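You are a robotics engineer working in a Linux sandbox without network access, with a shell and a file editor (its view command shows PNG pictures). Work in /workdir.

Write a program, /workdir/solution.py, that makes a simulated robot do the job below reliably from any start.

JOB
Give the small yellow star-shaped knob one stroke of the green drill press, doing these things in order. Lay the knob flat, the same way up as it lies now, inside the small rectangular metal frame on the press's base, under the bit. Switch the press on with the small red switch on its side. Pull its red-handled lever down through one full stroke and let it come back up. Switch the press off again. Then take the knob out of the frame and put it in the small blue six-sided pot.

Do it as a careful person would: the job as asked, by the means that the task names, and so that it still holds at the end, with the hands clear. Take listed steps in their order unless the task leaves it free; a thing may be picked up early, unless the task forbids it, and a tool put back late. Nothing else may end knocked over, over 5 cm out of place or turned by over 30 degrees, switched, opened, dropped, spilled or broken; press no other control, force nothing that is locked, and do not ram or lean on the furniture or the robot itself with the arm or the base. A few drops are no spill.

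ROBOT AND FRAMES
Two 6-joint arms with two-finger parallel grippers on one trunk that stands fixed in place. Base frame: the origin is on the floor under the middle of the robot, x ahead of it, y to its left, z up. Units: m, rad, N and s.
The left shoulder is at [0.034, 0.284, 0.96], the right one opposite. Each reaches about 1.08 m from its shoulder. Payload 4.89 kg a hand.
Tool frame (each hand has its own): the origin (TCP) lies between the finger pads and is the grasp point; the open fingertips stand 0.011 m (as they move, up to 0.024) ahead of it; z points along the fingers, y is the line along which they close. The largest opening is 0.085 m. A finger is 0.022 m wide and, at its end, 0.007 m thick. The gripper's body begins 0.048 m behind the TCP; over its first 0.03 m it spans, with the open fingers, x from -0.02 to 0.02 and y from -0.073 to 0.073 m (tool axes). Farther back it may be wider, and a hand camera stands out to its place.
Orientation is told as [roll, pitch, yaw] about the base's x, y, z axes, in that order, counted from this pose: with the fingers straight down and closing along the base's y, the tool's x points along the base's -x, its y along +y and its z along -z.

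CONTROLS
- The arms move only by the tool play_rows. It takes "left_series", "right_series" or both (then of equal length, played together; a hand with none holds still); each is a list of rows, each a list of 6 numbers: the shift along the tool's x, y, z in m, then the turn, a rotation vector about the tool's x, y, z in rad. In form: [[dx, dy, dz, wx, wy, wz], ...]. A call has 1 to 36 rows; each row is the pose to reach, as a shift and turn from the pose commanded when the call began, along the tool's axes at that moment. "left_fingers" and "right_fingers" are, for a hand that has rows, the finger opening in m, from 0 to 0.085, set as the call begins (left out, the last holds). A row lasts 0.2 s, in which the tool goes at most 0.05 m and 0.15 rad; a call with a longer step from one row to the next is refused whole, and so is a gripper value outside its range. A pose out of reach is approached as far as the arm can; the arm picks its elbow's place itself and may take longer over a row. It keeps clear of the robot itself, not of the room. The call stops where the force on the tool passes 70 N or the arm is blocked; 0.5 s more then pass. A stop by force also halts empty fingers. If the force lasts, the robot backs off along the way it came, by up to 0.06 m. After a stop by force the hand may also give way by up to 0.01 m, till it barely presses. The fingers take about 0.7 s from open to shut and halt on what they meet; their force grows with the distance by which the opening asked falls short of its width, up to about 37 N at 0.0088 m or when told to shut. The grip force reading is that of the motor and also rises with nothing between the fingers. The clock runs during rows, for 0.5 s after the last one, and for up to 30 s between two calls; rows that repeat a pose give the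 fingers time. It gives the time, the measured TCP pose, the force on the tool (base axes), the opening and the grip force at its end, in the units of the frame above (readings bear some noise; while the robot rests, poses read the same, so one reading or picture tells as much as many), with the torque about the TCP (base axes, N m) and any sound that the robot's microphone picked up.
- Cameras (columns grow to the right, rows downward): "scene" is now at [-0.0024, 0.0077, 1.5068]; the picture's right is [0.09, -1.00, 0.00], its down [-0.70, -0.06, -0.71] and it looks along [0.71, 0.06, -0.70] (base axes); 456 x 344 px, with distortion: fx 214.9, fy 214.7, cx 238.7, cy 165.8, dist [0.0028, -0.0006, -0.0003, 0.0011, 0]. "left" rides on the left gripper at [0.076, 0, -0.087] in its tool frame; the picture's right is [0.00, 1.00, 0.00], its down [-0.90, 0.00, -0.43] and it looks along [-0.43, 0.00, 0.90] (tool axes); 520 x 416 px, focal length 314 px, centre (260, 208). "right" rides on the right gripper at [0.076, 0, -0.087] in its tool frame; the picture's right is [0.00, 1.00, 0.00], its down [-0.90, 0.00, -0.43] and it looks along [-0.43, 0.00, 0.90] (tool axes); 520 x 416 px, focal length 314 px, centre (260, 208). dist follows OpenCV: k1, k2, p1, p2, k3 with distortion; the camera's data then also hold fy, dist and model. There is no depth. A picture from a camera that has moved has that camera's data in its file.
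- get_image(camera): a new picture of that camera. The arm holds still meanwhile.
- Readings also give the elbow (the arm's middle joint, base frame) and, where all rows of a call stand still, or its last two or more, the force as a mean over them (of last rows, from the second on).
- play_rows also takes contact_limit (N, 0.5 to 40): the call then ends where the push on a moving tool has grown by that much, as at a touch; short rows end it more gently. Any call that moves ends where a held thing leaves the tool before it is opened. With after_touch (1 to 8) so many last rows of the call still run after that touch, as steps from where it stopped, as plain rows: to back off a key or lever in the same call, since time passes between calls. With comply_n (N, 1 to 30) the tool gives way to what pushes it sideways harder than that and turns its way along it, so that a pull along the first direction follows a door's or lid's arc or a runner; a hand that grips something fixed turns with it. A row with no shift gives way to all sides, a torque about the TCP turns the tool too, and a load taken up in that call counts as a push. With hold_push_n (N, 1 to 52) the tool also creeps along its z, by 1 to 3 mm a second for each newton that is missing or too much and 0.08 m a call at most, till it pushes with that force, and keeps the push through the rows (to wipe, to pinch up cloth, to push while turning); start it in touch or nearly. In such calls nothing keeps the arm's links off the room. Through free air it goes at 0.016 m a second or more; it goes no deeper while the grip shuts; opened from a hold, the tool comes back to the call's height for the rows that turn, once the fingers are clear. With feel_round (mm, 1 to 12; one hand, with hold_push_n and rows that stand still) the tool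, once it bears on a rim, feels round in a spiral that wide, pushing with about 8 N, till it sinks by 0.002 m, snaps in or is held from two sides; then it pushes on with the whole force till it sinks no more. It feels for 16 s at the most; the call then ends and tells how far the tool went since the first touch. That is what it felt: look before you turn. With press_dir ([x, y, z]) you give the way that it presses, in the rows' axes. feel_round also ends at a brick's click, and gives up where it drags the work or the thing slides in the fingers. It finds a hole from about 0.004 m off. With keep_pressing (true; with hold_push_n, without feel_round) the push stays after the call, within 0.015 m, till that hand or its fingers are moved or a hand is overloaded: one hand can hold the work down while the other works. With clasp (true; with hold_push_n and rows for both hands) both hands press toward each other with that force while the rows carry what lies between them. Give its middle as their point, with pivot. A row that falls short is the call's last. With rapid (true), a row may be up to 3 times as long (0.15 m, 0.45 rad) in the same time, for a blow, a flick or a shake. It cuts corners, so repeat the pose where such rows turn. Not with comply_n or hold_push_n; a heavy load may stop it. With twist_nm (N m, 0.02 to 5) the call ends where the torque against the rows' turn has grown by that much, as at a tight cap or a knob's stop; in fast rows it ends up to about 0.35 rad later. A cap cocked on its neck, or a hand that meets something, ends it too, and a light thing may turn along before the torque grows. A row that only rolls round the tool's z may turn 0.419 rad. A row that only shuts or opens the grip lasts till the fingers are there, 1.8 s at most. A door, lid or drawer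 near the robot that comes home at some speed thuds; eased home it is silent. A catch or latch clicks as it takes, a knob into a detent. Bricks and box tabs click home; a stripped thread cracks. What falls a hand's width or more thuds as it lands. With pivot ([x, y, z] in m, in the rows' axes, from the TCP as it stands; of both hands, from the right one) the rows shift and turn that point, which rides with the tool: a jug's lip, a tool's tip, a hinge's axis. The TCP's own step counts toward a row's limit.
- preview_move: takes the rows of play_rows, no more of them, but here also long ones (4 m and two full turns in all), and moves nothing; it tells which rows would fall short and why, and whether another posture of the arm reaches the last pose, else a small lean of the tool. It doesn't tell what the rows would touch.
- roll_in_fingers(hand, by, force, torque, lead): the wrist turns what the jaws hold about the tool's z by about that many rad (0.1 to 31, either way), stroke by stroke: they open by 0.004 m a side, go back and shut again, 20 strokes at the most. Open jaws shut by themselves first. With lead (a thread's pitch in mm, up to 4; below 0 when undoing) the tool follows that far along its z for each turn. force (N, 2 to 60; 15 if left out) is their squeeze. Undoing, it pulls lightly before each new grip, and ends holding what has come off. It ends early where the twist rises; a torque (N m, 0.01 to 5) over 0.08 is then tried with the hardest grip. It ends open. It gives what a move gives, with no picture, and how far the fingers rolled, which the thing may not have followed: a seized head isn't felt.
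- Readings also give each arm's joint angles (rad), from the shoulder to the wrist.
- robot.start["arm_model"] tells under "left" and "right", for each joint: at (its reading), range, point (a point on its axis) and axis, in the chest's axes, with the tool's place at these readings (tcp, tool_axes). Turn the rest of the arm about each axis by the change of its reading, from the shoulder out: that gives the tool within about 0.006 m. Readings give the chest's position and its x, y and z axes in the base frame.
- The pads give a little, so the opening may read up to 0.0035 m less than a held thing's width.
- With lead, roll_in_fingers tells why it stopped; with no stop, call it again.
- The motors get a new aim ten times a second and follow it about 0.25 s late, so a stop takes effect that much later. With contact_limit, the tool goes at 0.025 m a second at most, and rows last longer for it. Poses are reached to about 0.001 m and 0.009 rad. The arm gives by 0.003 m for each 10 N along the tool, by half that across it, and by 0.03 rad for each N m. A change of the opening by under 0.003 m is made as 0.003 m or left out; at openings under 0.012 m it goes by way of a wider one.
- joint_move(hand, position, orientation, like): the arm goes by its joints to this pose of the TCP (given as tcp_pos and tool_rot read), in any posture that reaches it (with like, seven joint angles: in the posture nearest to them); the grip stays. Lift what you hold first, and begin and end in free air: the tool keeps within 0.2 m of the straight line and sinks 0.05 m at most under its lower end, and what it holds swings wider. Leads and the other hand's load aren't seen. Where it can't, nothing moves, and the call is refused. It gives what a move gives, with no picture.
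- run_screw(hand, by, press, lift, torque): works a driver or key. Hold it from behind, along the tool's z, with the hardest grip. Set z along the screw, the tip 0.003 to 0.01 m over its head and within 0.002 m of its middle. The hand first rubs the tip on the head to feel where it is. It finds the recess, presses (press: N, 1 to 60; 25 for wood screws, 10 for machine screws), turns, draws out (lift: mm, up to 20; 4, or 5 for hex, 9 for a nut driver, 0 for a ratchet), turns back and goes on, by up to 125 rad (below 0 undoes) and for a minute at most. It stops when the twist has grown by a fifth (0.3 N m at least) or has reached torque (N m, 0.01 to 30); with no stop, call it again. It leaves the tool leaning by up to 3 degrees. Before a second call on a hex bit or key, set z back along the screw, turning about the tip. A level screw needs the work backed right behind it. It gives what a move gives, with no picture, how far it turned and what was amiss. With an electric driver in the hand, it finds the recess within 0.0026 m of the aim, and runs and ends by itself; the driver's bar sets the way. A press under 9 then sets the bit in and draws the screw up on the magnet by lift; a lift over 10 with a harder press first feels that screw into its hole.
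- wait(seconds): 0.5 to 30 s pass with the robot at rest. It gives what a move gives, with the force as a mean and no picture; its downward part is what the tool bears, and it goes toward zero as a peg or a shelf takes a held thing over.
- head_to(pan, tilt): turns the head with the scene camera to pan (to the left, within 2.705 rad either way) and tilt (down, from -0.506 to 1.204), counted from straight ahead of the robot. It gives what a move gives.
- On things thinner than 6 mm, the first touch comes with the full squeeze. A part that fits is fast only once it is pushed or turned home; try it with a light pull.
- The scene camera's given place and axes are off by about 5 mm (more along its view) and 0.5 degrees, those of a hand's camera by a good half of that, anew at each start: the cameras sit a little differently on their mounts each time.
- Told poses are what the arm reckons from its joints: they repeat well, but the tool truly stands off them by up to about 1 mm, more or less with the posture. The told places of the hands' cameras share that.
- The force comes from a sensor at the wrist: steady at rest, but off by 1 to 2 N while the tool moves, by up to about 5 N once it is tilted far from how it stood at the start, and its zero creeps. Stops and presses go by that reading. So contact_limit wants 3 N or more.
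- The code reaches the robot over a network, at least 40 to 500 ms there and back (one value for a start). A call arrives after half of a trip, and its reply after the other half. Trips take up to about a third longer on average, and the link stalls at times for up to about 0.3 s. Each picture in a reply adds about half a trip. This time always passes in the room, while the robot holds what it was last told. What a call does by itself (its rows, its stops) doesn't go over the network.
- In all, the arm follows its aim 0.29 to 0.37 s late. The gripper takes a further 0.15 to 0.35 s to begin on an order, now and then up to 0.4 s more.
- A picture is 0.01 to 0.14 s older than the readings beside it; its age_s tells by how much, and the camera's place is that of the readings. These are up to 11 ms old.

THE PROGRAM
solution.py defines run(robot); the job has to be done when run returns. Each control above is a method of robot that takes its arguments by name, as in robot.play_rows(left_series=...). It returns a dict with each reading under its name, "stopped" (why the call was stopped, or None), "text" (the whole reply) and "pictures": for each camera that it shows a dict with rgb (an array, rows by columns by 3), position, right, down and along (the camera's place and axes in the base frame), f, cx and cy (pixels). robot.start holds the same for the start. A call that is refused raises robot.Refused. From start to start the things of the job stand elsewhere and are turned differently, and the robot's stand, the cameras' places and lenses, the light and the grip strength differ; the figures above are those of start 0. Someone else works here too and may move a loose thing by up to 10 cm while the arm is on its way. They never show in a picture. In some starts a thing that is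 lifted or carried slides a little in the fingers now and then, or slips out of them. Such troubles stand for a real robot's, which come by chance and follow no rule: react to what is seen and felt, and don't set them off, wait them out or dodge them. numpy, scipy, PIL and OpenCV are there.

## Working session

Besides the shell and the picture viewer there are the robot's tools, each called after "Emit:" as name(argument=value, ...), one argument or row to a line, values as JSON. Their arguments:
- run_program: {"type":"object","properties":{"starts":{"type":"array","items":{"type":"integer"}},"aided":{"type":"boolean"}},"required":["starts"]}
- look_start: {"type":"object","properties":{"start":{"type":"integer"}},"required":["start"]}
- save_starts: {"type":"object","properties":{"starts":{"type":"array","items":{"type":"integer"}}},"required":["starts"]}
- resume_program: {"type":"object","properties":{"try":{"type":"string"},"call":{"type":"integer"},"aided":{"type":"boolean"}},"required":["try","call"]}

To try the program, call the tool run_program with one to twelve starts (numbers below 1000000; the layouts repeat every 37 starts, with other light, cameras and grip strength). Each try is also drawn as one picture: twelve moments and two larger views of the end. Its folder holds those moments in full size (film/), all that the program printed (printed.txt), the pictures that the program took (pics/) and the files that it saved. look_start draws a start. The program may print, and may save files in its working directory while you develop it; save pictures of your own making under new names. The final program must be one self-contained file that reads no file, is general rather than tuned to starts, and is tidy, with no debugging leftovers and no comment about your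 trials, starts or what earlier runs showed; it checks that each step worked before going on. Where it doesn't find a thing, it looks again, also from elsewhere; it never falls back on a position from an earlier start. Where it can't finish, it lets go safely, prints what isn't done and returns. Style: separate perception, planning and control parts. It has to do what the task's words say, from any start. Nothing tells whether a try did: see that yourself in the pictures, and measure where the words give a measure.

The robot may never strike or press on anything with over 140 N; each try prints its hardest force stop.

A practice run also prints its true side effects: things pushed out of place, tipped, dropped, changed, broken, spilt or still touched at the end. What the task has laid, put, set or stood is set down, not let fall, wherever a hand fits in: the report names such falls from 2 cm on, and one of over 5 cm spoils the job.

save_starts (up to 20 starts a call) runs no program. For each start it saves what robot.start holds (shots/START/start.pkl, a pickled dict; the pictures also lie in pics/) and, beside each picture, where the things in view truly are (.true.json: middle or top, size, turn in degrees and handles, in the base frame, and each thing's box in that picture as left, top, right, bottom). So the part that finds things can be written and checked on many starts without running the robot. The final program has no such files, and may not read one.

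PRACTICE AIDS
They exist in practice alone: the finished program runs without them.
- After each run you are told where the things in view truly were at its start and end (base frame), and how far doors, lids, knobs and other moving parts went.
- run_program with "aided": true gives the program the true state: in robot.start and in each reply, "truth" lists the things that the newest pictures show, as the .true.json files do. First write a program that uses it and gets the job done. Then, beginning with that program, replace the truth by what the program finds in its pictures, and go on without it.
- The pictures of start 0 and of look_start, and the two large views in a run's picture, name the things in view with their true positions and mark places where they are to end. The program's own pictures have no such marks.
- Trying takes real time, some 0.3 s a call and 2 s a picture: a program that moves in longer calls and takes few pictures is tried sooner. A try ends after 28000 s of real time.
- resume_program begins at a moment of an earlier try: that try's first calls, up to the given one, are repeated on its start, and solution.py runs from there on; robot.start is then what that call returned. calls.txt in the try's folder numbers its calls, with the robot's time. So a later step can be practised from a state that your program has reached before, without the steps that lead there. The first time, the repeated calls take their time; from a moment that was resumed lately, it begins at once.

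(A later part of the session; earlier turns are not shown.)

```bash
cd /workdir && cat src/d_kin.py src/e_plan.py src/g_control.py
```

```text
# =============================================================================
# Planning
# =============================================================================

JOINTS = [0, 1, 3, 4, 5, 6]


class Kinematics:
    """One arm, elbow up and wrist unflipped. The left arm is the right one's mirror image."""

    def __init__(self, start, side):
        model = start["arm_model"][side]
        points, axes = np.array(model["point"]), np.array(model["axis"])
        self.mirror = np.array([1.0, -1.0 if side == "left" else 1.0, 1.0])
        self.base = (points[0] + start["chest position"]) * self.mirror

        def apart(a, b):
            return np.linalg.norm(np.cross(points[b] - points[a], axes[a]))

        self.upper_arm, self.forearm, self.wrist = apart(1, 3), apart(3, 4), apart(6, 5)
        self.wrist = abs((points[6] - points[5]) @ axes[5])
        self.sideways = abs((points[5] - points[0]) @ axes[1])
        self.tool = abs((np.array(model["tcp"]) - points[5]) @ axes[6])
        limits = np.array(model["range"])[JOINTS]
        self.low, self.high = limits[:, 0] + 0.08, limits[:, 1] - 0.08
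        self.low[2], self.low[4], self.high[4] = 0.35, 0.35, np.pi - 0.35

    def mirrored(self, rotations):
        return rotations * self.mirror * self.mirror[:, None]

    def chain(self, joints):
        """Shoulder, elbow, wrist points, the arm plane's normal and tool poses for rows of joints."""
        q = np.atleast_2d(joints).T
        swing = turn(Z, q[0])
        out, side = swing[:, :, 0], swing[:, :, 1]
        elbow = self.base + self.upper_arm * (np.sin(q[1])[:, None] * out + np.outer(np.cos(q[1]), Z))
        bend = q[1] + q[2]
        wrist1 = elbow + self.forearm * (np.sin(bend)[:, None] * out + np.outer(np.cos(bend), Z))
        pitch = swing @ turn(Y, bend - q[3])
        wrist2 = wrist1 + self.sideways * side
        wrist3 = wrist2 + self.wrist * pitch[:, :, 0]
        rotation = pitch @ turn(X, np.pi / 2 - q[4]) @ turn(Z, -q[5]) @ FINGERS_DOWN
        tools = np.tile(np.eye(4), (len(out), 1, 1))
        tools[:, :3, :3] = self.mirrored(rotation)
        tools[:, :3, 3] = (wrist3 + self.tool * rotation[:, :, 2]) * self.mirror
        shoulder = np.broadcast_to(self.base, elbow.shape)
        return [v * self.mirror for v in (shoulder, elbow, wrist1, wrist2, wrist3, side)] + [tools]

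    def tool_poses(self, joints):
        return self.chain(joints)[-1]

    def joints_for(self, poses):
        """Joint angles for a stack of tool poses; NaN where there are none."""
        rotation = self.mirrored(poses[:, :3, :3])
        centre = poses[:, :3, 3] * self.mirror - self.tool * rotation[:, :, 2] - self.base
        radius = np.maximum(np.hypot(centre[:, 0], centre[:, 1]), self.sideways)
        q1 = np.arctan2(centre[:, 1], centre[:, 0]) - np.arcsin(self.sideways / radius)
        rest = turn(Z, -q1) @ rotation @ FINGERS_DOWN
        pitch = np.arctan2(rest[:, 0, 2], rest[:, 2, 2])
        q5 = np.pi / 2 + np.arcsin(np.clip(rest[:, 1, 2], -1, 1))
        q6 = np.arctan2(-rest[:, 1, 0], rest[:, 1, 1])
        out = np.sqrt(radius ** 2 - self.sideways ** 2) - self.wrist * np.cos(pitch)
        up = centre[:, 2] + self.wrist * np.sin(pitch)
        a, b = self.upper_arm, self.forearm
        q3 = np.arccos(np.clip((out ** 2 + up ** 2 - a ** 2 - b ** 2) / (2 * a * b), -1, 1))
        q2 = np.arctan2(out, up) - np.arctan2(b * np.sin(q3), a + b * np.cos(q3))
        middle = (self.low[3] + self.high[3]) / 2
        joints = np.stack([q1, q2, q3, wrap(q2 + q3 - pitch - middle) + middle, q5, q6], 1)
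        usable = (joints > self.low).all(1) & (joints < self.high).all(1) & (radius > 1.5 * self.sideways)
        joints[~usable] = np.nan
        return joints


def hand_spheres(gap):
    """Spheres (x, y, z, radius) that cover the hand, in the tool's frame."""
    tip, half = fingertip(gap), gap / 2
    finger = [(x, half + 0.0035, tip - back, 0.0045)
              for x in (-0.007, 0, 0.007) for back in (0.004, 0.012, 0.021, 0.032)]
    finger += [(0, half + 0.008, tip - back, 0.007) for back in (0.012, 0.023, 0.034)]
    finger += [(x, half + 0.01, tip - 0.048, 0.008) for x in (-0.012, 0.012)]
    finger += [(x, 0.6 * half + 0.012, tip - 0.062, 0.009) for x in (-0.011, 0.011)]
    finger += [(0, half + 0.022, tip - 0.053, 0.014), (0, half / 2 + 0.041, -0.05, 0.016),
               (0, 0.052 + 0.15 * half, -0.07, 0.017), (0, 0.022, -0.068, 0.022), (0, 0.025, -0.092, 0.021),
               (-0.044, 0.008, -0.097, 0.013), (-0.044, 0.008, -0.115, 0.013)]
    body = [(0, 0, -0.068, 0.022), (0, 0, -0.122, 0.041), (0, 0, -0.15, 0.041),
            (0.054, 0, -0.12, 0.012), (0.081, 0, -0.102, 0.019)]
    return np.array(finger + [(x, -y, z, r) for x, y, z, r in finger] + body)


def spheres_along(start, end, count, radius):
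    parts = np.linspace(0, 1, count)[None, :, None]
    centres = start[:, None] * (1 - parts) + end[:, None] * parts
    return np.concatenate([centres, np.full(centres.shape[:2] + (1,), radius)], -1)


class Body:
    """The spheres of one arm for rows of joint angles; the links' ones include a margin."""

    def __init__(self, kinematics, joints, gap):
        shoulder, elbow, wrist1, wrist2, wrist3, side, tools = kinematics.chain(joints)
        inner, along = 0.138 * side, tools[:, :3, 2]
        self.upper = np.concatenate([
            spheres_along(shoulder + inner, elbow + inner, 7, 0.068),
            spheres_along(shoulder, shoulder - 0.1 * Z, 2, 0.07),
            spheres_along(elbow + 0.02 * side, elbow + 0.15 * side, 3, 0.068)], 1)
        self.lower = np.concatenate([
            spheres_along(0.85 * elbow + 0.15 * wrist1, wrist1, 7, 0.052),
            spheres_along(wrist1 - 0.018 * side, wrist2, 5, 0.05),
            spheres_along(wrist2 + 0.12 * (wrist2 - wrist3), wrist3, 4, 0.05),
            spheres_along(wrist3 - 0.018 * along, wrist3 + 0.075 * along, 4, 0.05)], 1)
        local = hand_spheres(gap)
        centres = np.einsum("nij,kj->nki", tools[:, :3, :3], local[:, :3]) + tools[:, None, :3, 3]
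        radii = np.broadcast_to(local[:, 3:], centres.shape[:2] + (1,))
        self.hand = np.concatenate([centres, radii], -1)
        self.hand_hull = np.concatenate([
            spheres_along(tools[:, :3, 3] - 0.015 * along, tools[:, :3, 3] - 0.09 * along, 2, 0.075),
            self.hand[:, -1:] + (0, 0, 0, 0.01)], 1)
        self.tools = tools

    def coarse(self):
        return np.concatenate([self.upper, self.lower, self.hand_hull], 1)


def sphere_gaps(first, second):
    """Least gap between two sets of spheres, for each row."""
    a, b = first[..., :3], second[..., :3]
    squares = (a ** 2).sum(-1)[:, :, None] + (b ** 2).sum(-1)[:, None] - 2 * a @ b.transpose(0, 2, 1)
    gaps = np.sqrt(np.maximum(squares, 0)) - first[:, :, None, 3] - second[:, None, :, 3]
    return gaps.min((1, 2))


class Workspace:
    """What the arms must keep off: the press, the loose things, the room round them, the robot."""

    ROOMY = 0.05
    TRUNK = [Box((-0.13, -0.57, 0.0), (0.185, 0.57, 0.8)),
             Cylinder((-0.045, 0, 0.8), (-0.045, 0, 1.45), 0.035),
             Box((-0.14, -0.09, 1.42), (0.05, 0.09, 1.64))]
    SURROUNDINGS = {
        "bench": Box((-0.19, -3.0, -0.8), (0.6, 0.25, -PLATE_THICKNESS)),
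        "back of the bench": Box((0.23, -3.0, -0.1), (0.6, 0.25, 0.06)),
        "machines to the right": Box((-0.06, -3.0, -0.1), (0.6, -0.30, 0.10)),
        "tall parts to the right": Box((0.02, -3.0, -0.1), (0.6, -0.31, 0.2)),
        "shelves to the left": Box((0.18, 0.32, -0.8), (0.6, 3.0, 0.27)),
        "wall": Wall((0.47, 0, 0), -X),
        "roof slope": Wall((0.5, 0, 0.4), (-0.615, 0, -0.789)),
    }
    PRESS_HULL = Box((-0.17, -0.07, -PLATE_THICKNESS), (0.13, 0.07, 0.37))

    def __init__(self, press):
        self.press = press
        self.loose = {}

    def put(self, name, place, radius, height):
        foot = to_inner(self.press, place[:3, 3])
        self.loose[name] = Cylinder(foot, foot + height * Z, radius)

    def press_parts(self):
        return dict(PRESS_GREEN, **PRESS_METAL, switch=Box(
            SWITCH_OFF - SWITCH_HALF - SWITCH_TRAVEL * X, SWITCH_OFF + SWITCH_HALF),
            rod=lever_part((0, HANDLE_SPAN[0]), 0.006), handle=HANDLE)

    def gaps(self, spheres, ignore=()):
        """Gap between each sphere and the nearest thing, at most ROOMY."""
        points, radii = to_inner(self.press, spheres[..., :3]), spheres[..., 3]
        nearest = np.full(radii.shape, np.inf)
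        for name, shape in {**self.SURROUNDINGS, **self.loose}.items():
            if name not in ignore:
                nearest = np.minimum(nearest, shape.distance(points))
        close = self.PRESS_HULL.distance(points) < radii + self.ROOMY
        if close.any():
            near_press = points[close]
            parts = [shape.distance(near_press) for name, shape in self.press_parts().items() if name not in ignore]
            nearest[close] = np.minimum(nearest[close], np.min(parts, 0))
        return np.minimum(nearest - radii, self.ROOMY)

    def clearance(self, body, ignore=(), other=None):
        """Least gap round an arm for each of its rows; only the hand may ignore things."""
        gaps = [self.gaps(body.hand, ignore).min(1), self.gaps(np.hstack([body.upper, body.lower])).min(1)]
        outer = np.hstack([body.lower, body.hand_hull])
        gaps += [(shape.distance(outer[..., :3]) - outer[..., 3]).min(1) for shape in self.TRUNK]
        gaps += [(shape.distance(body.upper[..., :3]) - body.upper[..., 3]).min(1) for shape in self.TRUNK[1:]]
        gaps.append(sphere_gaps(np.hstack([body.lower[:, 7:], body.hand_hull]), body.upper[:, :9]))
        gaps.append(sphere_gaps(body.hand_hull, body.lower[:, :7]) + 0.01)
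        if other is not None:
            gaps.append(sphere_gaps(body.coarse(), other.coarse()) - 0.02)
        return np.min(gaps, 0)


class Planner:
    """Checks and finds paths for one arm."""

    MARGIN = 0.02
    WEIGHTS = np.array([0.7, 0.7, 0.5, 0.3, 0.3, 0.12])

    def __init__(self, kinematics, workspace):
        self.kinematics, self.workspace = kinematics, workspace
        self.random = np.random.default_rng(0)

    def effort(self, first, second):
        return np.linalg.norm((first - second) * self.WEIGHTS, axis=-1)

    def check(self, poses, gap, ignore=(), other=None):
        """Least gap and joint angles along straight lines through poses; no angles if out of reach."""
        joints = self.kinematics.joints_for(interpolate(poses, 0.008, 0.06))
        if np.isnan(joints).any() or np.abs(np.diff(joints, axis=0)).max(initial=0) > 0.4:
            return -np.inf, None
        body = Body(self.kinematics, joints, gap)
        return self.workspace.clearance(body, ignore, other).min(), joints

    def line(self, first, second):
        count = int(self.effort(first, second) / 0.012) + 2
        return np.linspace(first, second, count)

    def transit(self, start, goal, gap, other=None):
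        """Joint angles along a free way from start to goal, or None."""
        def clearance(joints):
            return self.workspace.clearance(Body(self.kinematics, joints, gap), other=other)

        ends = np.array([start, goal])
        at_ends = clearance(ends) - 0.002

        def free(joints):
            reached = self.kinematics.joints_for(self.kinematics.tool_poses(joints))
            eased = at_ends + 0.1 * self.effort(joints[:, None], ends)
            enough = clearance(joints) >= np.minimum(self.MARGIN, eased.min(1))
            return enough & (np.abs(reached - joints).max(1) < 0.01)

        def joined(first, second):
            return free(self.line(first, second)).all()

        straight = self.kinematics.joints_for(interpolate(self.kinematics.tool_poses(ends), 0.012, 0.06))
        if np.abs(np.diff(straight, axis=0)).max() < 0.15 and free(straight).all():
            return straight
        corners = [start, goal] if joined(start, goal) else self.search(start, goal, free)
        if corners is None:
            return None
        for _ in range(40 if len(corners) > 2 else 0):
            corners = self.shortened(corners, joined)
        return np.vstack([self.line(a, b) for a, b in zip(corners[:-1], corners[1:])])

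    def search(self, start, goal, free):
        """Grow a tree from each end until the two meet."""
        low = np.maximum(np.minimum(start, goal) - 0.7, self.kinematics.low)
        high = np.minimum(np.maximum(start, goal) + 0.7, self.kinematics.high)

        def grow(tree, target, reach):
            branch = min(tree, key=lambda b: self.effort(b[-1], target))
            way = self.line(branch[-1], target)[:reach]
            good = int(np.argmin(np.r_[free(way), False]))
            if good > 2 or good == len(way):
                tree.append(branch + [way[good - 1]])
                return tree[-1]
            return branch

        trees = [[start]], [[goal]]
        for attempt in range(500):
            tip = grow(trees[attempt % 2], self.random.uniform(low, high), 20)
            met = grow(trees[1 - attempt % 2], tip[-1], None)
            if np.allclose(met[-1], tip[-1]):
                return (met + tip[-2::-1]) if attempt % 2 else (tip + met[-2::-1])
        return None

    def shortened(self, corners, joined):
        """Try to cut across between two random places of a path."""
        if len(corners) < 3:
            return corners
        i, j = np.sort(self.random.choice(len(corners) - 1, 2, replace=False))
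        if joined(corners[i], corners[j + 1]):
            return corners[:i + 1] + corners[j + 1:]
        a, b = (corners[k] + self.random.random() * (corners[k + 1] - corners[k]) for k in (i, j))
        return corners[:i + 1] + [a, b] + corners[j + 1:] if joined(a, b) else corners


def leaning(azimuth, tilt):
    """Tool axes with the fingers pointing down and toward the azimuth, the camera underneath."""
    return turn(Z, azimuth) @ turn(Y, -tilt) @ FINGERS_DOWN


def viewing(target, distance, azimuth, slant, roll=0.0):
    """The tool pose whose camera looks at a target along an azimuth, slanted from straight down."""
    rotation = leaning(azimuth, slant) @ turn(Z, np.pi / 2 + roll)
    return pose(target - distance * rotation[:, 2], rotation) @ inverse(CAMERA_MOUNT)


# =============================================================================
# Control
# =============================================================================

ROWS_PER_CALL = 36
BRISK, STEADY, SLOW = (0.045, 0.135), (0.02, 0.08), (0.006, 0.04)


def paced(path, pace):
    """Rows along a path of close poses, with a soft start and end."""
    shifts = np.linalg.norm(np.diff(path[:, :3, 3], axis=0), axis=1)
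    turns = Rotation.from_matrix(path[:-1, :3, :3].transpose(0, 2, 1) @ path[1:, :3, :3]).magnitude()
    length = np.r_[0, np.cumsum(np.maximum(shifts / pace[0], turns / pace[1]) + 1e-9)]
    count = int(np.ceil(length[-1] + 1.0))
    speeds = np.minimum(1.0, 0.5 * np.minimum(np.arange(1, count + 1), np.arange(count, 0, -1)))
    rows = []
    for reached in np.cumsum(speeds) / speeds.sum() * length[-1]:
        index = min(np.searchsorted(length, reached, "right") - 1, len(path) - 2)
        part = (reached - length[index]) / (length[index + 1] - length[index])
        rows.append(path[index] @ nudge(part * offset(path[index], path[index + 1])))
    return rows


class Arm:
    """Moves one arm along given poses and keeps its latest readings."""

    def __init__(self, robot, side):
        self.robot, self.side = robot, side
        self.kinematics = Kinematics(robot.start, side)
        self.read(robot.start)
        self.aim = self.pose

    def read(self, reply):
        def value(name):
            return np.array(reply[f"{self.side}_{name}"], float)

        rotation = Rotation.from_euler("xyz", value("tool_rot")).as_matrix() @ FINGERS_DOWN
        self.pose = pose(value("tcp_pos"), rotation)
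        self.joints = value("joint angles")[JOINTS]
        self.force = value("contact_force")
        self.gap = float(value("finger_gap"))
        self.stopped = reply["stopped"]
        self.reply = reply

    def play(self, rows, fingers=None, **options):
        """Play poses as rows. False if the robot stopped on the way."""
        for first in range(0, len(rows), ROWS_PER_CALL):
            part = rows[first:first + ROWS_PER_CALL]
            order = {f"{self.side}_series": [offset(self.aim, row).tolist() for row in part]}
            if fingers is not None:
                order[f"{self.side}_fingers"] = float(fingers)
            self.read(self.robot.play_rows(**order, **options))
            self.aim = self.pose if self.stopped else part[-1]
            if self.stopped:
                return False
        return True

    def follow(self, path, pace=BRISK, fingers=None, rest=1, **options):
        """Run along a path of close poses without a halt."""
        rows = paced(np.array([self.aim, *path]), pace)
        return self.play(rows + rows[-1:] * rest, fingers, **options)

    def go(self, *goals, pace=STEADY, fingers=None, rest=1, **options):
        """Go to each of the goals in turn, in straight lines."""
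        rows = []
        for start, goal in zip([self.aim, *goals], goals):
            rows += paced(np.array([start, goal]), pace)
        return self.play(rows + rows[-1:] * rest, fingers, **options)

    def stay(self, rows=2, fingers=None):
        return self.play([self.aim] * rows, fingers)
```

```bash
cd /workdir && cat dev/common.py dev/exp2.py; cat solution.py; cat dev/feas2.py
```

```text
import sys,glob
_ns={}
for f in sorted(glob.glob('/workdir/src/[a-z]_*.py')):
    exec(compile(open(f).read(),f,'exec'),globals())
np.set_printoptions(precision=4,suppress=True,linewidth=200)
import pickle,json
def truth_of(n):
    T={}
    for f in glob.glob(f'/workdir/shots/{n%37}/pics/*.true.json'):
        for t in json.load(open(f))['things']: T.setdefault(t['name'],t)
    return T
def start_of(n): return pickle.load(open(f'/workdir/shots/{n}/start.pkl','rb'))
def true_press(T):
    j=T['drill press jig']; return pose(j['top'],turn(Z,rad(j['yaw']+90)))
def true_thing(T,name):
    t=T[name]; return pose([*t['centre'][:2],t['foot_top_z'][0]],turn(Z,rad(t['yaw'])))
KN,PO='printed star knob','printed plant pot'
import sys; sys.path.insert(0,'/workdir/dev')
from common import *
class Rig:
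    def __init__(s,robot,n):
        s.robot=robot; s.T=truth_of(n); s.P=true_press(s.T); s.W=Workspace(s.P)
        s.W.put('pot',true_thing(s.T,PO),POT_RADIUS,POT_HEIGHT); s.W.put('knob',true_thing(s.T,KN),0.021,KNOB_HEIGHT)
        s.arms={h:Arm(robot,h) for h in('left','right')}; s.pl={h:Planner(a.kinematics,s.W) for h,a in s.arms.items()}
    def other(s,h):
        o=s.arms['left' if h=='right' else 'right']; return Body(o.kinematics,o.joints,o.gap)
    def move(s,h,G,need=0.005,fingers=None):
        a=s.arms[h]; c,q=s.pl[h].check([G],a.gap,other=s.other(h))
        if c<need: print('skip',c); return False
        way=s.pl[h].transit(a.joints,q[0],a.gap,s.other(h))
        if way is None: print('no way'); return False
        a.follow(a.kinematics.tool_poses(way)[1:-1].tolist()+[G],fingers=fingers,rest=2); print(h,'c=%.3f'%c,len(way),offset(G,a.pose),a.stopped); return True
    def pic(s,h,tag=''):
        r=s.robot.get_image(camera=h); p=r['pictures'][h]
        s.k=getattr(s,'k',0)+1
        a=s.arms.get(h)
        pickle.dump(dict(pic=p,tool=None if a is None else a.pose,gap=None if a is None else a.gap,tag=tag,truth=r.get('truth'),tools={k:(v.pose,v.gap) for k,v in s.arms.items()}),open(f'p{s.k:02d}_{h}_{tag}.pkl','wb'))
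        if a is not None: print('   cam',offset(a.pose@CAMERA_MOUNT,pose(p['position'],np.array([p['right'],p['down'],p['along']]).T)))
        return r
import sys; sys.path.insert(0,'/workdir/dev')
from exp2 import *
def hub_grasp(az,tilt):
    R=leaning(az,tilt); return pose(Z*(STAR_HEIGHT+0.002)-R@[0.011,0,fingertip(0.016)],R)
def lever_pose(u,swing,lean):
    R=turn(Z,swing)@turn(X,-lean)@np.array([[0,1,0],[0,0,1],[1,0,0]])
    return lever_frame(u*LEVER_STROKE)@pose([0,0,0.195],R)@pose([0,0,0.008+0.008*u-fingertip(0.034)])
def run(robot):
    s0=start_of(35); r=robot.wait(seconds=0.5)
    class Rb:
        start={**s0,**r}
        play_rows=staticmethod(robot.play_rows); get_image=staticmethod(robot.get_image)
    g=Rig(Rb,35);P=g.P;R=g.arms['right'];L=g.arms['left']; g.W.loose.pop('knob')
    def tr(a,tag):
        print(tag,'stop',a.stopped,'off',offset(a.aim,a.pose)*1000,'F',a.force@P[:3,:3],'gap %.4f'%a.gap,'grip',a.reply[a.side+'_grip_force'],[l[:80] for l in a.reply['text'].split('\n') if not l.startswith(('left','right','chest','head','time','truth'))])
    def pic(h,tag):
        r=g.pic(h,tag)
        print('     ',[(t['name'][12:],t['now']) for t in r['truth'] if 'now' in t],[(to_inner(P,t['centre']),t['yaw'],t['tilt']) for t in r['truth'] if t['name']==KN]); return r
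    F=P@hub_grasp(0,rad(45))
    lp=lambda u:P@lever_pose(u,rad(-15+40*u),rad(60-40*u))
    def stroke(d0,ds):
        g.move('right',lp(0)@pose([0,0,-0.06]),fingers=0.034); R.go(lp(0))
        R.follow([lp(v) for v in np.linspace(0,d0/78,30)[1:]],pace=STEADY,rest=2); tr(R,'down')
        for d in ds:
            R.go(lp(d/78),pace=(0.003,0.04),rest=3); tr(R,'lv%.1f'%d)
            if R.stopped or np.linalg.norm(R.force)>25: break
        pic('right','lv')
        R.follow([lp(v) for v in np.linspace(d/78,0,30)[1:]],pace=STEADY,rest=2); tr(R,'up')
        R.go(lp(0)@pose([0,0,-0.06]))
        g.move('right',shifted(F,[-0.05,0,0.03]),fingers=0.03); return pic('right','drilled')
    g.move('right',shifted(F,[-0.05,0,0.03]),fingers=0.03)
    R.go(shifted(F,[-0.005,0,0.008]),F,pace=SLOW); R.stay(5,0.0); R.go(shifted(F,[0,0,0.002]),shifted(F,[-0.0115,0,0.002]),shifted(F,[-0.0115,0,0]),pace=SLOW); tr(R,'moved'); R.stay(4,0.03)
    R.go(shifted(F,[-0.015,0,0.008]),shifted(F,[-0.05,0,0.03])); pic('right','off')
    r=stroke(56,(60,63,66,69,72,75,77,78,79,80,81,82,83))
    print(json.dumps(r['truth']))
    R.go(shifted(F,[-0.016,0,0.008]),shifted(F,[-0.0115,0,0]),pace=SLOW); R.stay(5,0.0); R.go(shifted(F,[-0.0115,0,0.012]),shifted(F,[-0.06,0,0.025]),shifted(F,[-0.1,-0.12,0.025]),shifted(F,[-0.1,-0.12,-0.0195])); R.stay(4,0.03); R.go(shifted(F,[-0.1,-0.12,0.03]))
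    r=stroke(76,(78,79,80,81,82,83,84,85))
    print(json.dumps(r['truth']))
from common import *
print(np.array(start_of(0)['arm_model']['right']['range']))
def lever_pose(a,swing,lean,flip):
    R=turn(Z,swing)@turn(X,-lean)@np.array([[0,1,0],[0,0,1],[1,0,0]])@turn(Z,np.pi*flip)
    return lever_frame(a)@pose([0,0,0.19],R)@pose([0,0,-0.008])
SW=np.arange(-180,180,15);LE=np.arange(-45,91,15)
for n in (16,4):
  T=truth_of(n);P=true_press(T);s=start_of(n);W=Workspace(P);W.put('pot',true_thing(T,PO),POT_RADIUS,POT_HEIGHT)
  for h in('right','left'):
    K=Kinematics(s,h)
    for flip in(0,1):
      print(n,h,flip); rows=[]
      for l in LE:
        line='%4d '%l
        for u in np.linspace(0,1,5):
          q=K.joints_for(np.array([P@lever_pose(u*LEVER_STROKE,rad(sw),rad(l),flip) for sw in SW]))
          ok=~np.isnan(q).any(1); c=np.full(len(q),-1.)
          if ok.any(): c[ok]=W.clearance(Body(K,q[ok],0.032),('handle','rod'))
          line+=''.join('#' if x>0.01 else '+' if x>0.002 else '.' if x>-1 else ' ' for x in c)+'|'
        print(line)
```

View /workdir/start0/pics/000_scene.png

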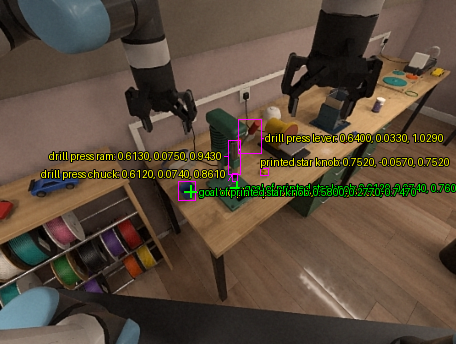

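```bash
cd /workdir && ls runs/008_start35 runs/008_start35/pics runs/008_start35/film; cat runs/008_start35/printed.txt | cut -c1-400 | head -70; cat dev/vis.py dev/t_scene.py dev/t_sv.py
```

```text
runs/008_start35:
calls.txt
film
film.png
p01_right_off.pkl
p02_right_lv.pkl
p03_right_drilled.pkl
p04_right_lv.pkl
p05_right_drilled.pkl
pics
printed.txt
solution.py

runs/008_start35/film:
00_0s.png
01_15s.png
02_35s.png
03_51s.png
04_62s.png
05_76s.png
06_99s.png
07_112s.png
08_126s.png
09_144s.png
10_173s.png
11_195s.png

runs/008_start35/pics:
045_left.json
045_left.png
056_right.json
056_right.png
077_right.json
077_right.png
082_right.json
082_right.png
100_right.json
100_right.png
105_right.json
105_right.png
right c=0.038 49 [-0.     -0.0011  0.001   0.0055  0.0004  0.0035] None
moved stop None off [-0.0309 -0.6     1.1111  5.5348  0.4017  3.5358] F [-0.9  0.3  2.9] gap 0.0161 grip 45.2 []
   cam [ 0.0014 -0.      0.0003 -0.0021  0.0007  0.002 ]
      [('power switch', 0.014), ('lever', -0.0), ('chuck', 68478.8), ('ram', -0.0), ('disc', 0.0)] [(array([-0.011, -0.001,  0.012]), 18.0, 0)]
right c=0.035 80 [-0.0005  0.0001  0.0009 -0.0001 -0.0046 -0.0013] None
down stop None off [-0.3359 -0.167  -0.6324 -2.4652  0.9393  0.0413] F [-5.4  2.2  6.1] gap 0.0347 grip 1.5 []
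lv60.0 stop None off [-0.535  -0.7159 -0.1677  1.4453 -1.9086  0.5771] F [-3.9  2.4  5.6] gap 0.0347 grip 0.9 []
lv63.0 stop None off [-0.5406 -0.6066  0.1471 -1.6335  0.4565  0.3703] F [-3.5  2.3  6.5] gap 0.0347 grip 1.1 []
lv66.0 stop None off [-0.6056 -0.5924 -0.0903  1.6248 -1.7636  6.3025] F [-3.3  1.8  5.8] gap 0.0347 grip 1.1 []
lv69.0 stop None off [-0.8544 -0.2439 -0.1657 -1.7036  0.9574  1.3438] F [-3.4  2.5  5.9] gap 0.0347 grip 1.5 []
lv72.0 stop None off [-0.6932 -0.3541 -0.0324  0.9988 -1.1729  2.3977] F [-4.7  2.4  6.3] gap 0.0347 grip 1.4 []
lv75.0 stop None off [-0.6811 -0.3336 -0.3677  4.3497 -2.1008 -0.5373] F [-4.2  1.9  5.9] gap 0.0347 grip 1.6 []
lv77.0 stop None off [-0.586  -0.6457 -0.1212  6.0119 -3.3203  2.5524] F [-4.3  1.8  6.2] gap 0.0347 grip 1.6 ['heard: thud, thud']
lv78.0 stop None off [-0.7568  0.1701 -0.3378 -2.6234 -2.2069  1.8584] F [-5.8  1.9  7.5] gap 0.0347 grip 2.5 []
lv79.0 stop None off [-1.1134  1.6482 -1.4323  0.7206 -2.4698  5.7227] F [-4.8  3.2 15. ] gap 0.0360 grip 6.0 []
lv80.0 stop None off [-1.5684  4.1765 -2.0155 -7.8212  3.127   4.4273] F [-7.6  2.3 22.9] gap 0.0367 grip 9.5 []
lv81.0 stop None off [-2.1736  6.7756 -3.2353 -5.6729 -0.9303  5.1333] F [-4.6  8.6 33.6] gap 0.0371 grip 14.4 []
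   cam [ 0.001  -0.0011  0.0011 -0.0022  0.0009  0.0003]
      [('power switch', 0.014), ('lever', 76.9), ('ram', 0.0536), ('chuck', 147396.3), ('disc', 0.0)] [(array([-0.011, -0.001,  0.012]), 18.0, 0)]
up stop None off [-0.7805  0.2201  0.2438 -6.0444 -2.804  -2.0793] F [-1.3  0.9  1.7] gap 0.0339 grip 0.1 []
right c=0.039 77 [-0.0001 -0.0006  0.0012  0.0026  0.0014 -0.0014] None
   cam [ 0.0012 -0.0001 -0.     -0.0007  0.0006  0.0023]
      [('power switch', 0.014), ('lever', -0.0), ('chuck', 177927.6), ('ram', -0.0), ('disc', 0.0)] [(array([-0.011, -0.001,  0.012]), 18.0, 0)]
[{"name": "printed star knob", "centre": [0.624, -0.031, 0.772], "size": [0.04, 0.038, 0.024], "yaw": 18.0, "tilt": 0, "foot_top_z": [0.76, 0.784]}, {"name": "drill press jig", "top": [0.635, -0.03, 0.76], "size": [0.042, 0.062], "yaw": -90.0}, {"name": "drill press power switch", "centre": [0.703, 0.009, 0.935], "handles": [[0.703, 0.011, 0.935]], "moves": "slides", "axis": [-1.0, 0.0, 0.0], "now
right c=0.035 74 [ 0.0001  0.0003  0.0008 -0.0004 -0.003  -0.0053] None
down stop None off [-0.0951 -0.8242 -0.1175 -0.8716  1.6714 -1.8572] F [-3.1  1.8  6.7] gap 0.0347 grip 1.1 ['heard: thud']
lv78.0 stop None off [-0.7369  0.1404 -0.0954  1.8166  3.8793  3.0845] F [-5.4  2.6  5.1] gap 0.0347 grip 1.7 []
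lv79.0 stop None off [-0.3384 -0.5028 -0.265   5.5163  0.2685 -0.413 ] F [-6.8  2.7  5.3] gap 0.0347 grip 1.6 []
lv80.0 stop None off [-0.5295  0.9489 -0.9415 -5.8228  2.5085  2.5237] F [-6.4  2.4 10.8] gap 0.0353 grip 4.0 []
lv81.0 stop None off [-1.1909  3.4939 -2.189  -6.5508  3.6906  7.8068] F [-6.1  0.8 21.5] gap 0.0364 grip 9.3 []
lv82.0 stop None off [ -2.3198   5.8642  -3.4942 -11.6217  -0.6932   7.4915] F [-6.8  1.1 32.7] gap 0.0374 grip 13.9 []
   cam [ 0.0011 -0.0009  0.0011 -0.0019  0.0009  0.0007]
      [('power switch', 0.014), ('lever', 78.0), ('ram', 0.0545), ('chuck', 274623.6), ('disc', 0.0)] [(array([-0.099, -0.121, -0.008]), 18.0, 0)]
up stop None off [-0.6095 -0.0283  0.6425 -4.0444 -2.8061 -2.0765] F [-1.4  0.7  1.7] gap 0.0343 grip 0.0 []
right c=0.039 80 [-0.     -0.0007  0.001   0.0035  0.0034  0.0035] None
   cam [ 0.0015  0.0002  0.0001 -0.001  -0.0002  0.0018]
      [('power switch', 0.014), ('lever', -0.0), ('chuck', 308247.6), ('ram', -0.0), ('disc', 0.0)] [(array([-0.099, -0.121, -0.008]), 18.0, 0)]
[{"name": "printed star knob", "centre": [0.536, -0.151, 0.752], "size": [0.04, 0.038, 0.024], "yaw": 18.0, "tilt": 0, "foot_top_z": [0.74, 0.764]}, {"name": "drill press jig", "top": [0.635, -0.03, 0.76], "size": [0.042, 0.062], "yaw": -90.0}, {"name": "drill press power switch", "centre": [0.703, 0.009, 0.935], "handles": [[0.703, 0.011, 0.935]], "moves": "slides", "axis": [-1.0, 0.0, 0.0], "now
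import json,cv2,numpy as np
from lib0 import *
class Pic:
    def __init__(s,f,frame=None):
        s.im=cv2.imread(f); d=json.load(open(f.replace('.png','.json'))); s.d=d
        s.p=np.array(d['position']); R=np.array([d['right'],d['down'],d['along']]).T
        u,_,v=np.linalg.svd(R); s.R=u@v
        s.f,s.cx,s.cy=d['f'],d['cx'],d['cy']
        if frame is not None:
            o,yaw=frame; A=rz(yaw); s.p=A.T@(s.p-np.array(o)); s.R=A.T@s.R
    def proj(s,X):
        c=(np.atleast_2d(X)-s.p)@s.R; return np.c_[s.f*c[:,0]/c[:,2]+s.cx,s.f*c[:,1]/c[:,2]+s.cy]
    def ray(s,u,v): return unit(s.R@[(u-s.cx)/s.f,(v-s.cy)/s.f,1])
    def onz(s,u,v,z): d=s.ray(u,v); return s.p+d*(z-s.p[2])/d[2]
    def ony(s,u,v,y): d=s.ray(u,v); return s.p+d*(y-s.p[1])/d[1]
    def crop(s,c,half,out=600,lines=(),gain=1.0,grid=True):
        u,v=s.proj(c)[0] if len(c)==3 else c
        u0,v0=int(u-half),int(v-half); k=out/(2*half)
        M=np.array([[k,0,-k*u0],[0,k,-k*v0]],float)
        im=cv2.warpAffine(s.im,M,(out,out),flags=cv2.INTER_CUBIC); im=np.clip(im*gain,0,255).astype(np.uint8)
        for L in lines:
            q=(s.proj(L)-.5-[u0,v0])*k
            cv2.polylines(im,[np.int32(q*16)],False,(255,0,255),1,cv2.LINE_AA,4)
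        if grid:
          st=10 if half<=60 else 20 if half<130 else 50
          for a in range((u0//st+1)*st,u0+2*half,st): x=int((a-u0)*k); cv2.line(im,(x,0),(x,8),(0,255,255)); cv2.putText(im,str(a),(x-10,20),0,0.35,(0,255,255))
          for a in range((v0//st+1)*st,v0+2*half,st): x=int((a-v0)*k); cv2.line(im,(0,x),(8,x),(0,255,255)); cv2.putText(im,str(a),(9,x+4),0,0.35,(0,255,255))
        return im
def tri(obs):
    A=np.zeros((3,3));b=np.zeros(3)
    for p,u,v in obs:
        d=p.ray(u,v);M=np.eye(3)-np.outer(d,d);A+=M;b+=M@p.p
    return np.linalg.solve(A,b)
def box(lo,hi):
    x0,y0,z0=lo;x1,y1,z1=hi
    L=[np.array([[x0,y0,z],[x1,y0,z],[x1,y1,z],[x0,y1,z],[x0,y0,z]]) for z in (z0,z1)]
    return L+[np.array([[x,y,z0],[x,y,z1]]) for x in(x0,x1) for y in (y0,y1)]
def circ(c,r,n=48,ax=(0,0,1)):
    ax=unit(ax);a=unit(np.cross(ax,[1,0.1,0.01]));b=np.cross(ax,a);t=np.linspace(0,2*np.pi,n)[:,None]
    return np.array(c)+r*(np.cos(t)*a+np.sin(t)*b)
def cyl(a,b,r):
    a=np.array(a,float);b=np.array(b,float);return [circ(a,r,ax=b-a),circ(b,r,ax=b-a)]
def sheet(ims,cols,f='/workdir/dev/m.png'):
    ims=list(ims)
    while len(ims)%cols: ims.append(ims[0]*0)
    cv2.imwrite(f,np.vstack([np.hstack(ims[i:i+cols]) for i in range(0,len(ims),cols)]))
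class PP(Pic):
    def __init__(s,f,frame=None):
        s.D=pickle.load(open(f,'rb')) if isinstance(f,str) else f; d=s.D['pic']; s.im=np.ascontiguousarray(d['rgb'][...,::-1]); s.d=d
        s.p=np.array(d['position']); R=np.array([d['right'],d['down'],d['along']]).T
        u,_,v=np.linalg.svd(R); s.R=u@v
        s.f,s.cx,s.cy=d['f'],d['cx'],d['cy']
        if frame is not None:
            s.p=frame[:3,:3].T@(s.p-frame[:3,3]); s.R=frame[:3,:3].T@s.R
def rect(p,o,ex,ey,xr,yr,res=0.0003,gamma=0.6,lines=(),st=0.02):
    xs=np.arange(xr[0],xr[1],res);ys=np.arange(yr[1],yr[0],-res)
    Xg=np.array(o)+xs[None,:,None]*np.array(ex)+ys[:,None,None]*np.array(ey)
    uv=(p.proj(Xg.reshape(-1,3))-0.5).reshape(len(ys),len(xs),2).astype(np.float32)
    im=cv2.remap(p.im,uv[...,0],uv[...,1],cv2.INTER_CUBIC); im=(255*(im/255.)**gamma).astype(np.uint8)
    for a in np.arange(np.ceil(xr[0]/st)*st,xr[1],st):
        x=int((a-xr[0])/res); im[::6,x]=(0,255,255); cv2.putText(im,'%d'%round(a*1000),(x-8,12),0,.35,(0,255,255))
    for a in np.arange(np.ceil(yr[0]/st)*st,yr[1]-1e-6,st):
        y=min(int((yr[1]-a)/res),len(ys)-1); im[y,::6]=(0,255,255); cv2.putText(im,'%d'%round(a*1000),(0,y),0,.35,(0,255,255))
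    for c in lines: cv2.circle(im,(int((c[0]-xr[0])/res),int((yr[1]-c[1])/res)),int(c[2]/res),(255,0,255))
    return im
from common import *
import time
for n in range(40):
    s=start_of(n);T=truth_of(n);P=true_press(T); t=time.time()
    v=View(s['pictures']['scene']); f=PressFinder(v); p=f.search()
    if p is None: print(n,'NONE',f.likeness(P)); continue
    o=offset(P,p); out='%2d like %.2f err %s %.1fdeg'%(n,f.likeness(p),np.round(o[:2]*1000),np.degrees(o[5]))
    for th,nm in((Knob,KN),(Pot,PO)):
        c=list(patches(v,th,p)); r=(find_standing(v,th,p)+[None])[0]
        out+='  %s n=%d '%(th.NAME,len(c))+('None' if r is None else '%.2f %s'%(r.agreement,np.round(1000*(r.pose[:3,3]-true_thing(T,nm)[:3,3]))))
    print(out,'%.1fs'%(time.time()-t))
from common import *
import time
T=truth_of(35);P=true_press(T)
def ld(f):
    D=pickle.load(open('../runs/'+f+'.pkl','rb')); return View(D['pic'],f.split('/')[1].split('_')[1],D['tool'])
p0=PressFinder(View(start_of(35)['pictures']['scene'])).search()
S=Survey(p0); v=S.place(ld('005_start35/p02_right_v')); sc,S.press=PressFinder(v).refine(p0); print(sc,offset(P,S.press)*1000)
for n in ('p02_right_v','p03_right_v','p04_right_v','p01_right_v','p10_left_v','p11_left_v'):
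    t=time.time(); ok=S.add(ld('005_start35/'+n)); print(n,ok,len(S.views[-1][1]),offset(P,S.press)*1000,'\n    ',S.mounts['right']*1000,S.mounts['left']*1000,'%.1f'%(time.time()-t))
for n in('005_start35/p07_right_k','005_start35/p08_right_k','005_start35/p09_right_k','006_start35/p01_right_pre','006_start35/p02_right_at','005_start35/p01_right_v','005_start35/p14_left_p','005_start35/p15_left_p','006_start35/p08_right_back','008_start35/p01_right_off','007_start35/p10_right_drilled'):
    v=S.place(ld(n))
    for th in(Knob,Pot):
        t=time.time(); r=(find_standing(v,th,S.press)+[None])[0]
        if r: print(n,th.NAME,'%.2f'%r.agreement,to_inner(P,r.pose[:3,3])*1000,'%.1f'%np.degrees(wrap(heading(r.pose),th.PERIOD)),'%.1fs'%(time.time()-t))
for n,k in(('006_start35/p05_right_hover',(-0.05,0,0.025)),('006_start35/p06_right_over',(0,0,0.009)),('006_start35/p07_right_down',(0,0,0)),('006_start35/p08_right_back',(0,0,0)),('008_start35/p01_right_off',(-0.011,0,0))):
    v=S.place(ld(n)); c=v.camera; S.anchored(v); 
    for sp in ([0.004,0.001,0.004,0.02,0.1,0.1],[0.004,0.001,0.004,0.001,0.001,0.1]):
      r=find_near(v,Knob,S.press,P@level_pose(*k,rad(18))@nudge([0.002,0,-0.002,0,0,0.05]),np.array(sp)); print(n,offset(c,v.camera)*1000,'%.2f'%r.agreement,to_inner(S.press,r.pose[:3,3])*1000,np.degrees(offset(S.press,r.pose)[3:]))
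for n in('p10_left_sw0','p11_left_sw1','p12_left_sw2','p13_left_sw3'): print(n,switch_travel(S.place(ld('006_start35/'+n)),S.press))
for n in('p14_right_lv0','p15_right_lv1','p18_right_lv2','p19_right_lv3'): print(n,lever_at_rest(S.place(ld('006_start35/'+n)),S.press))
```

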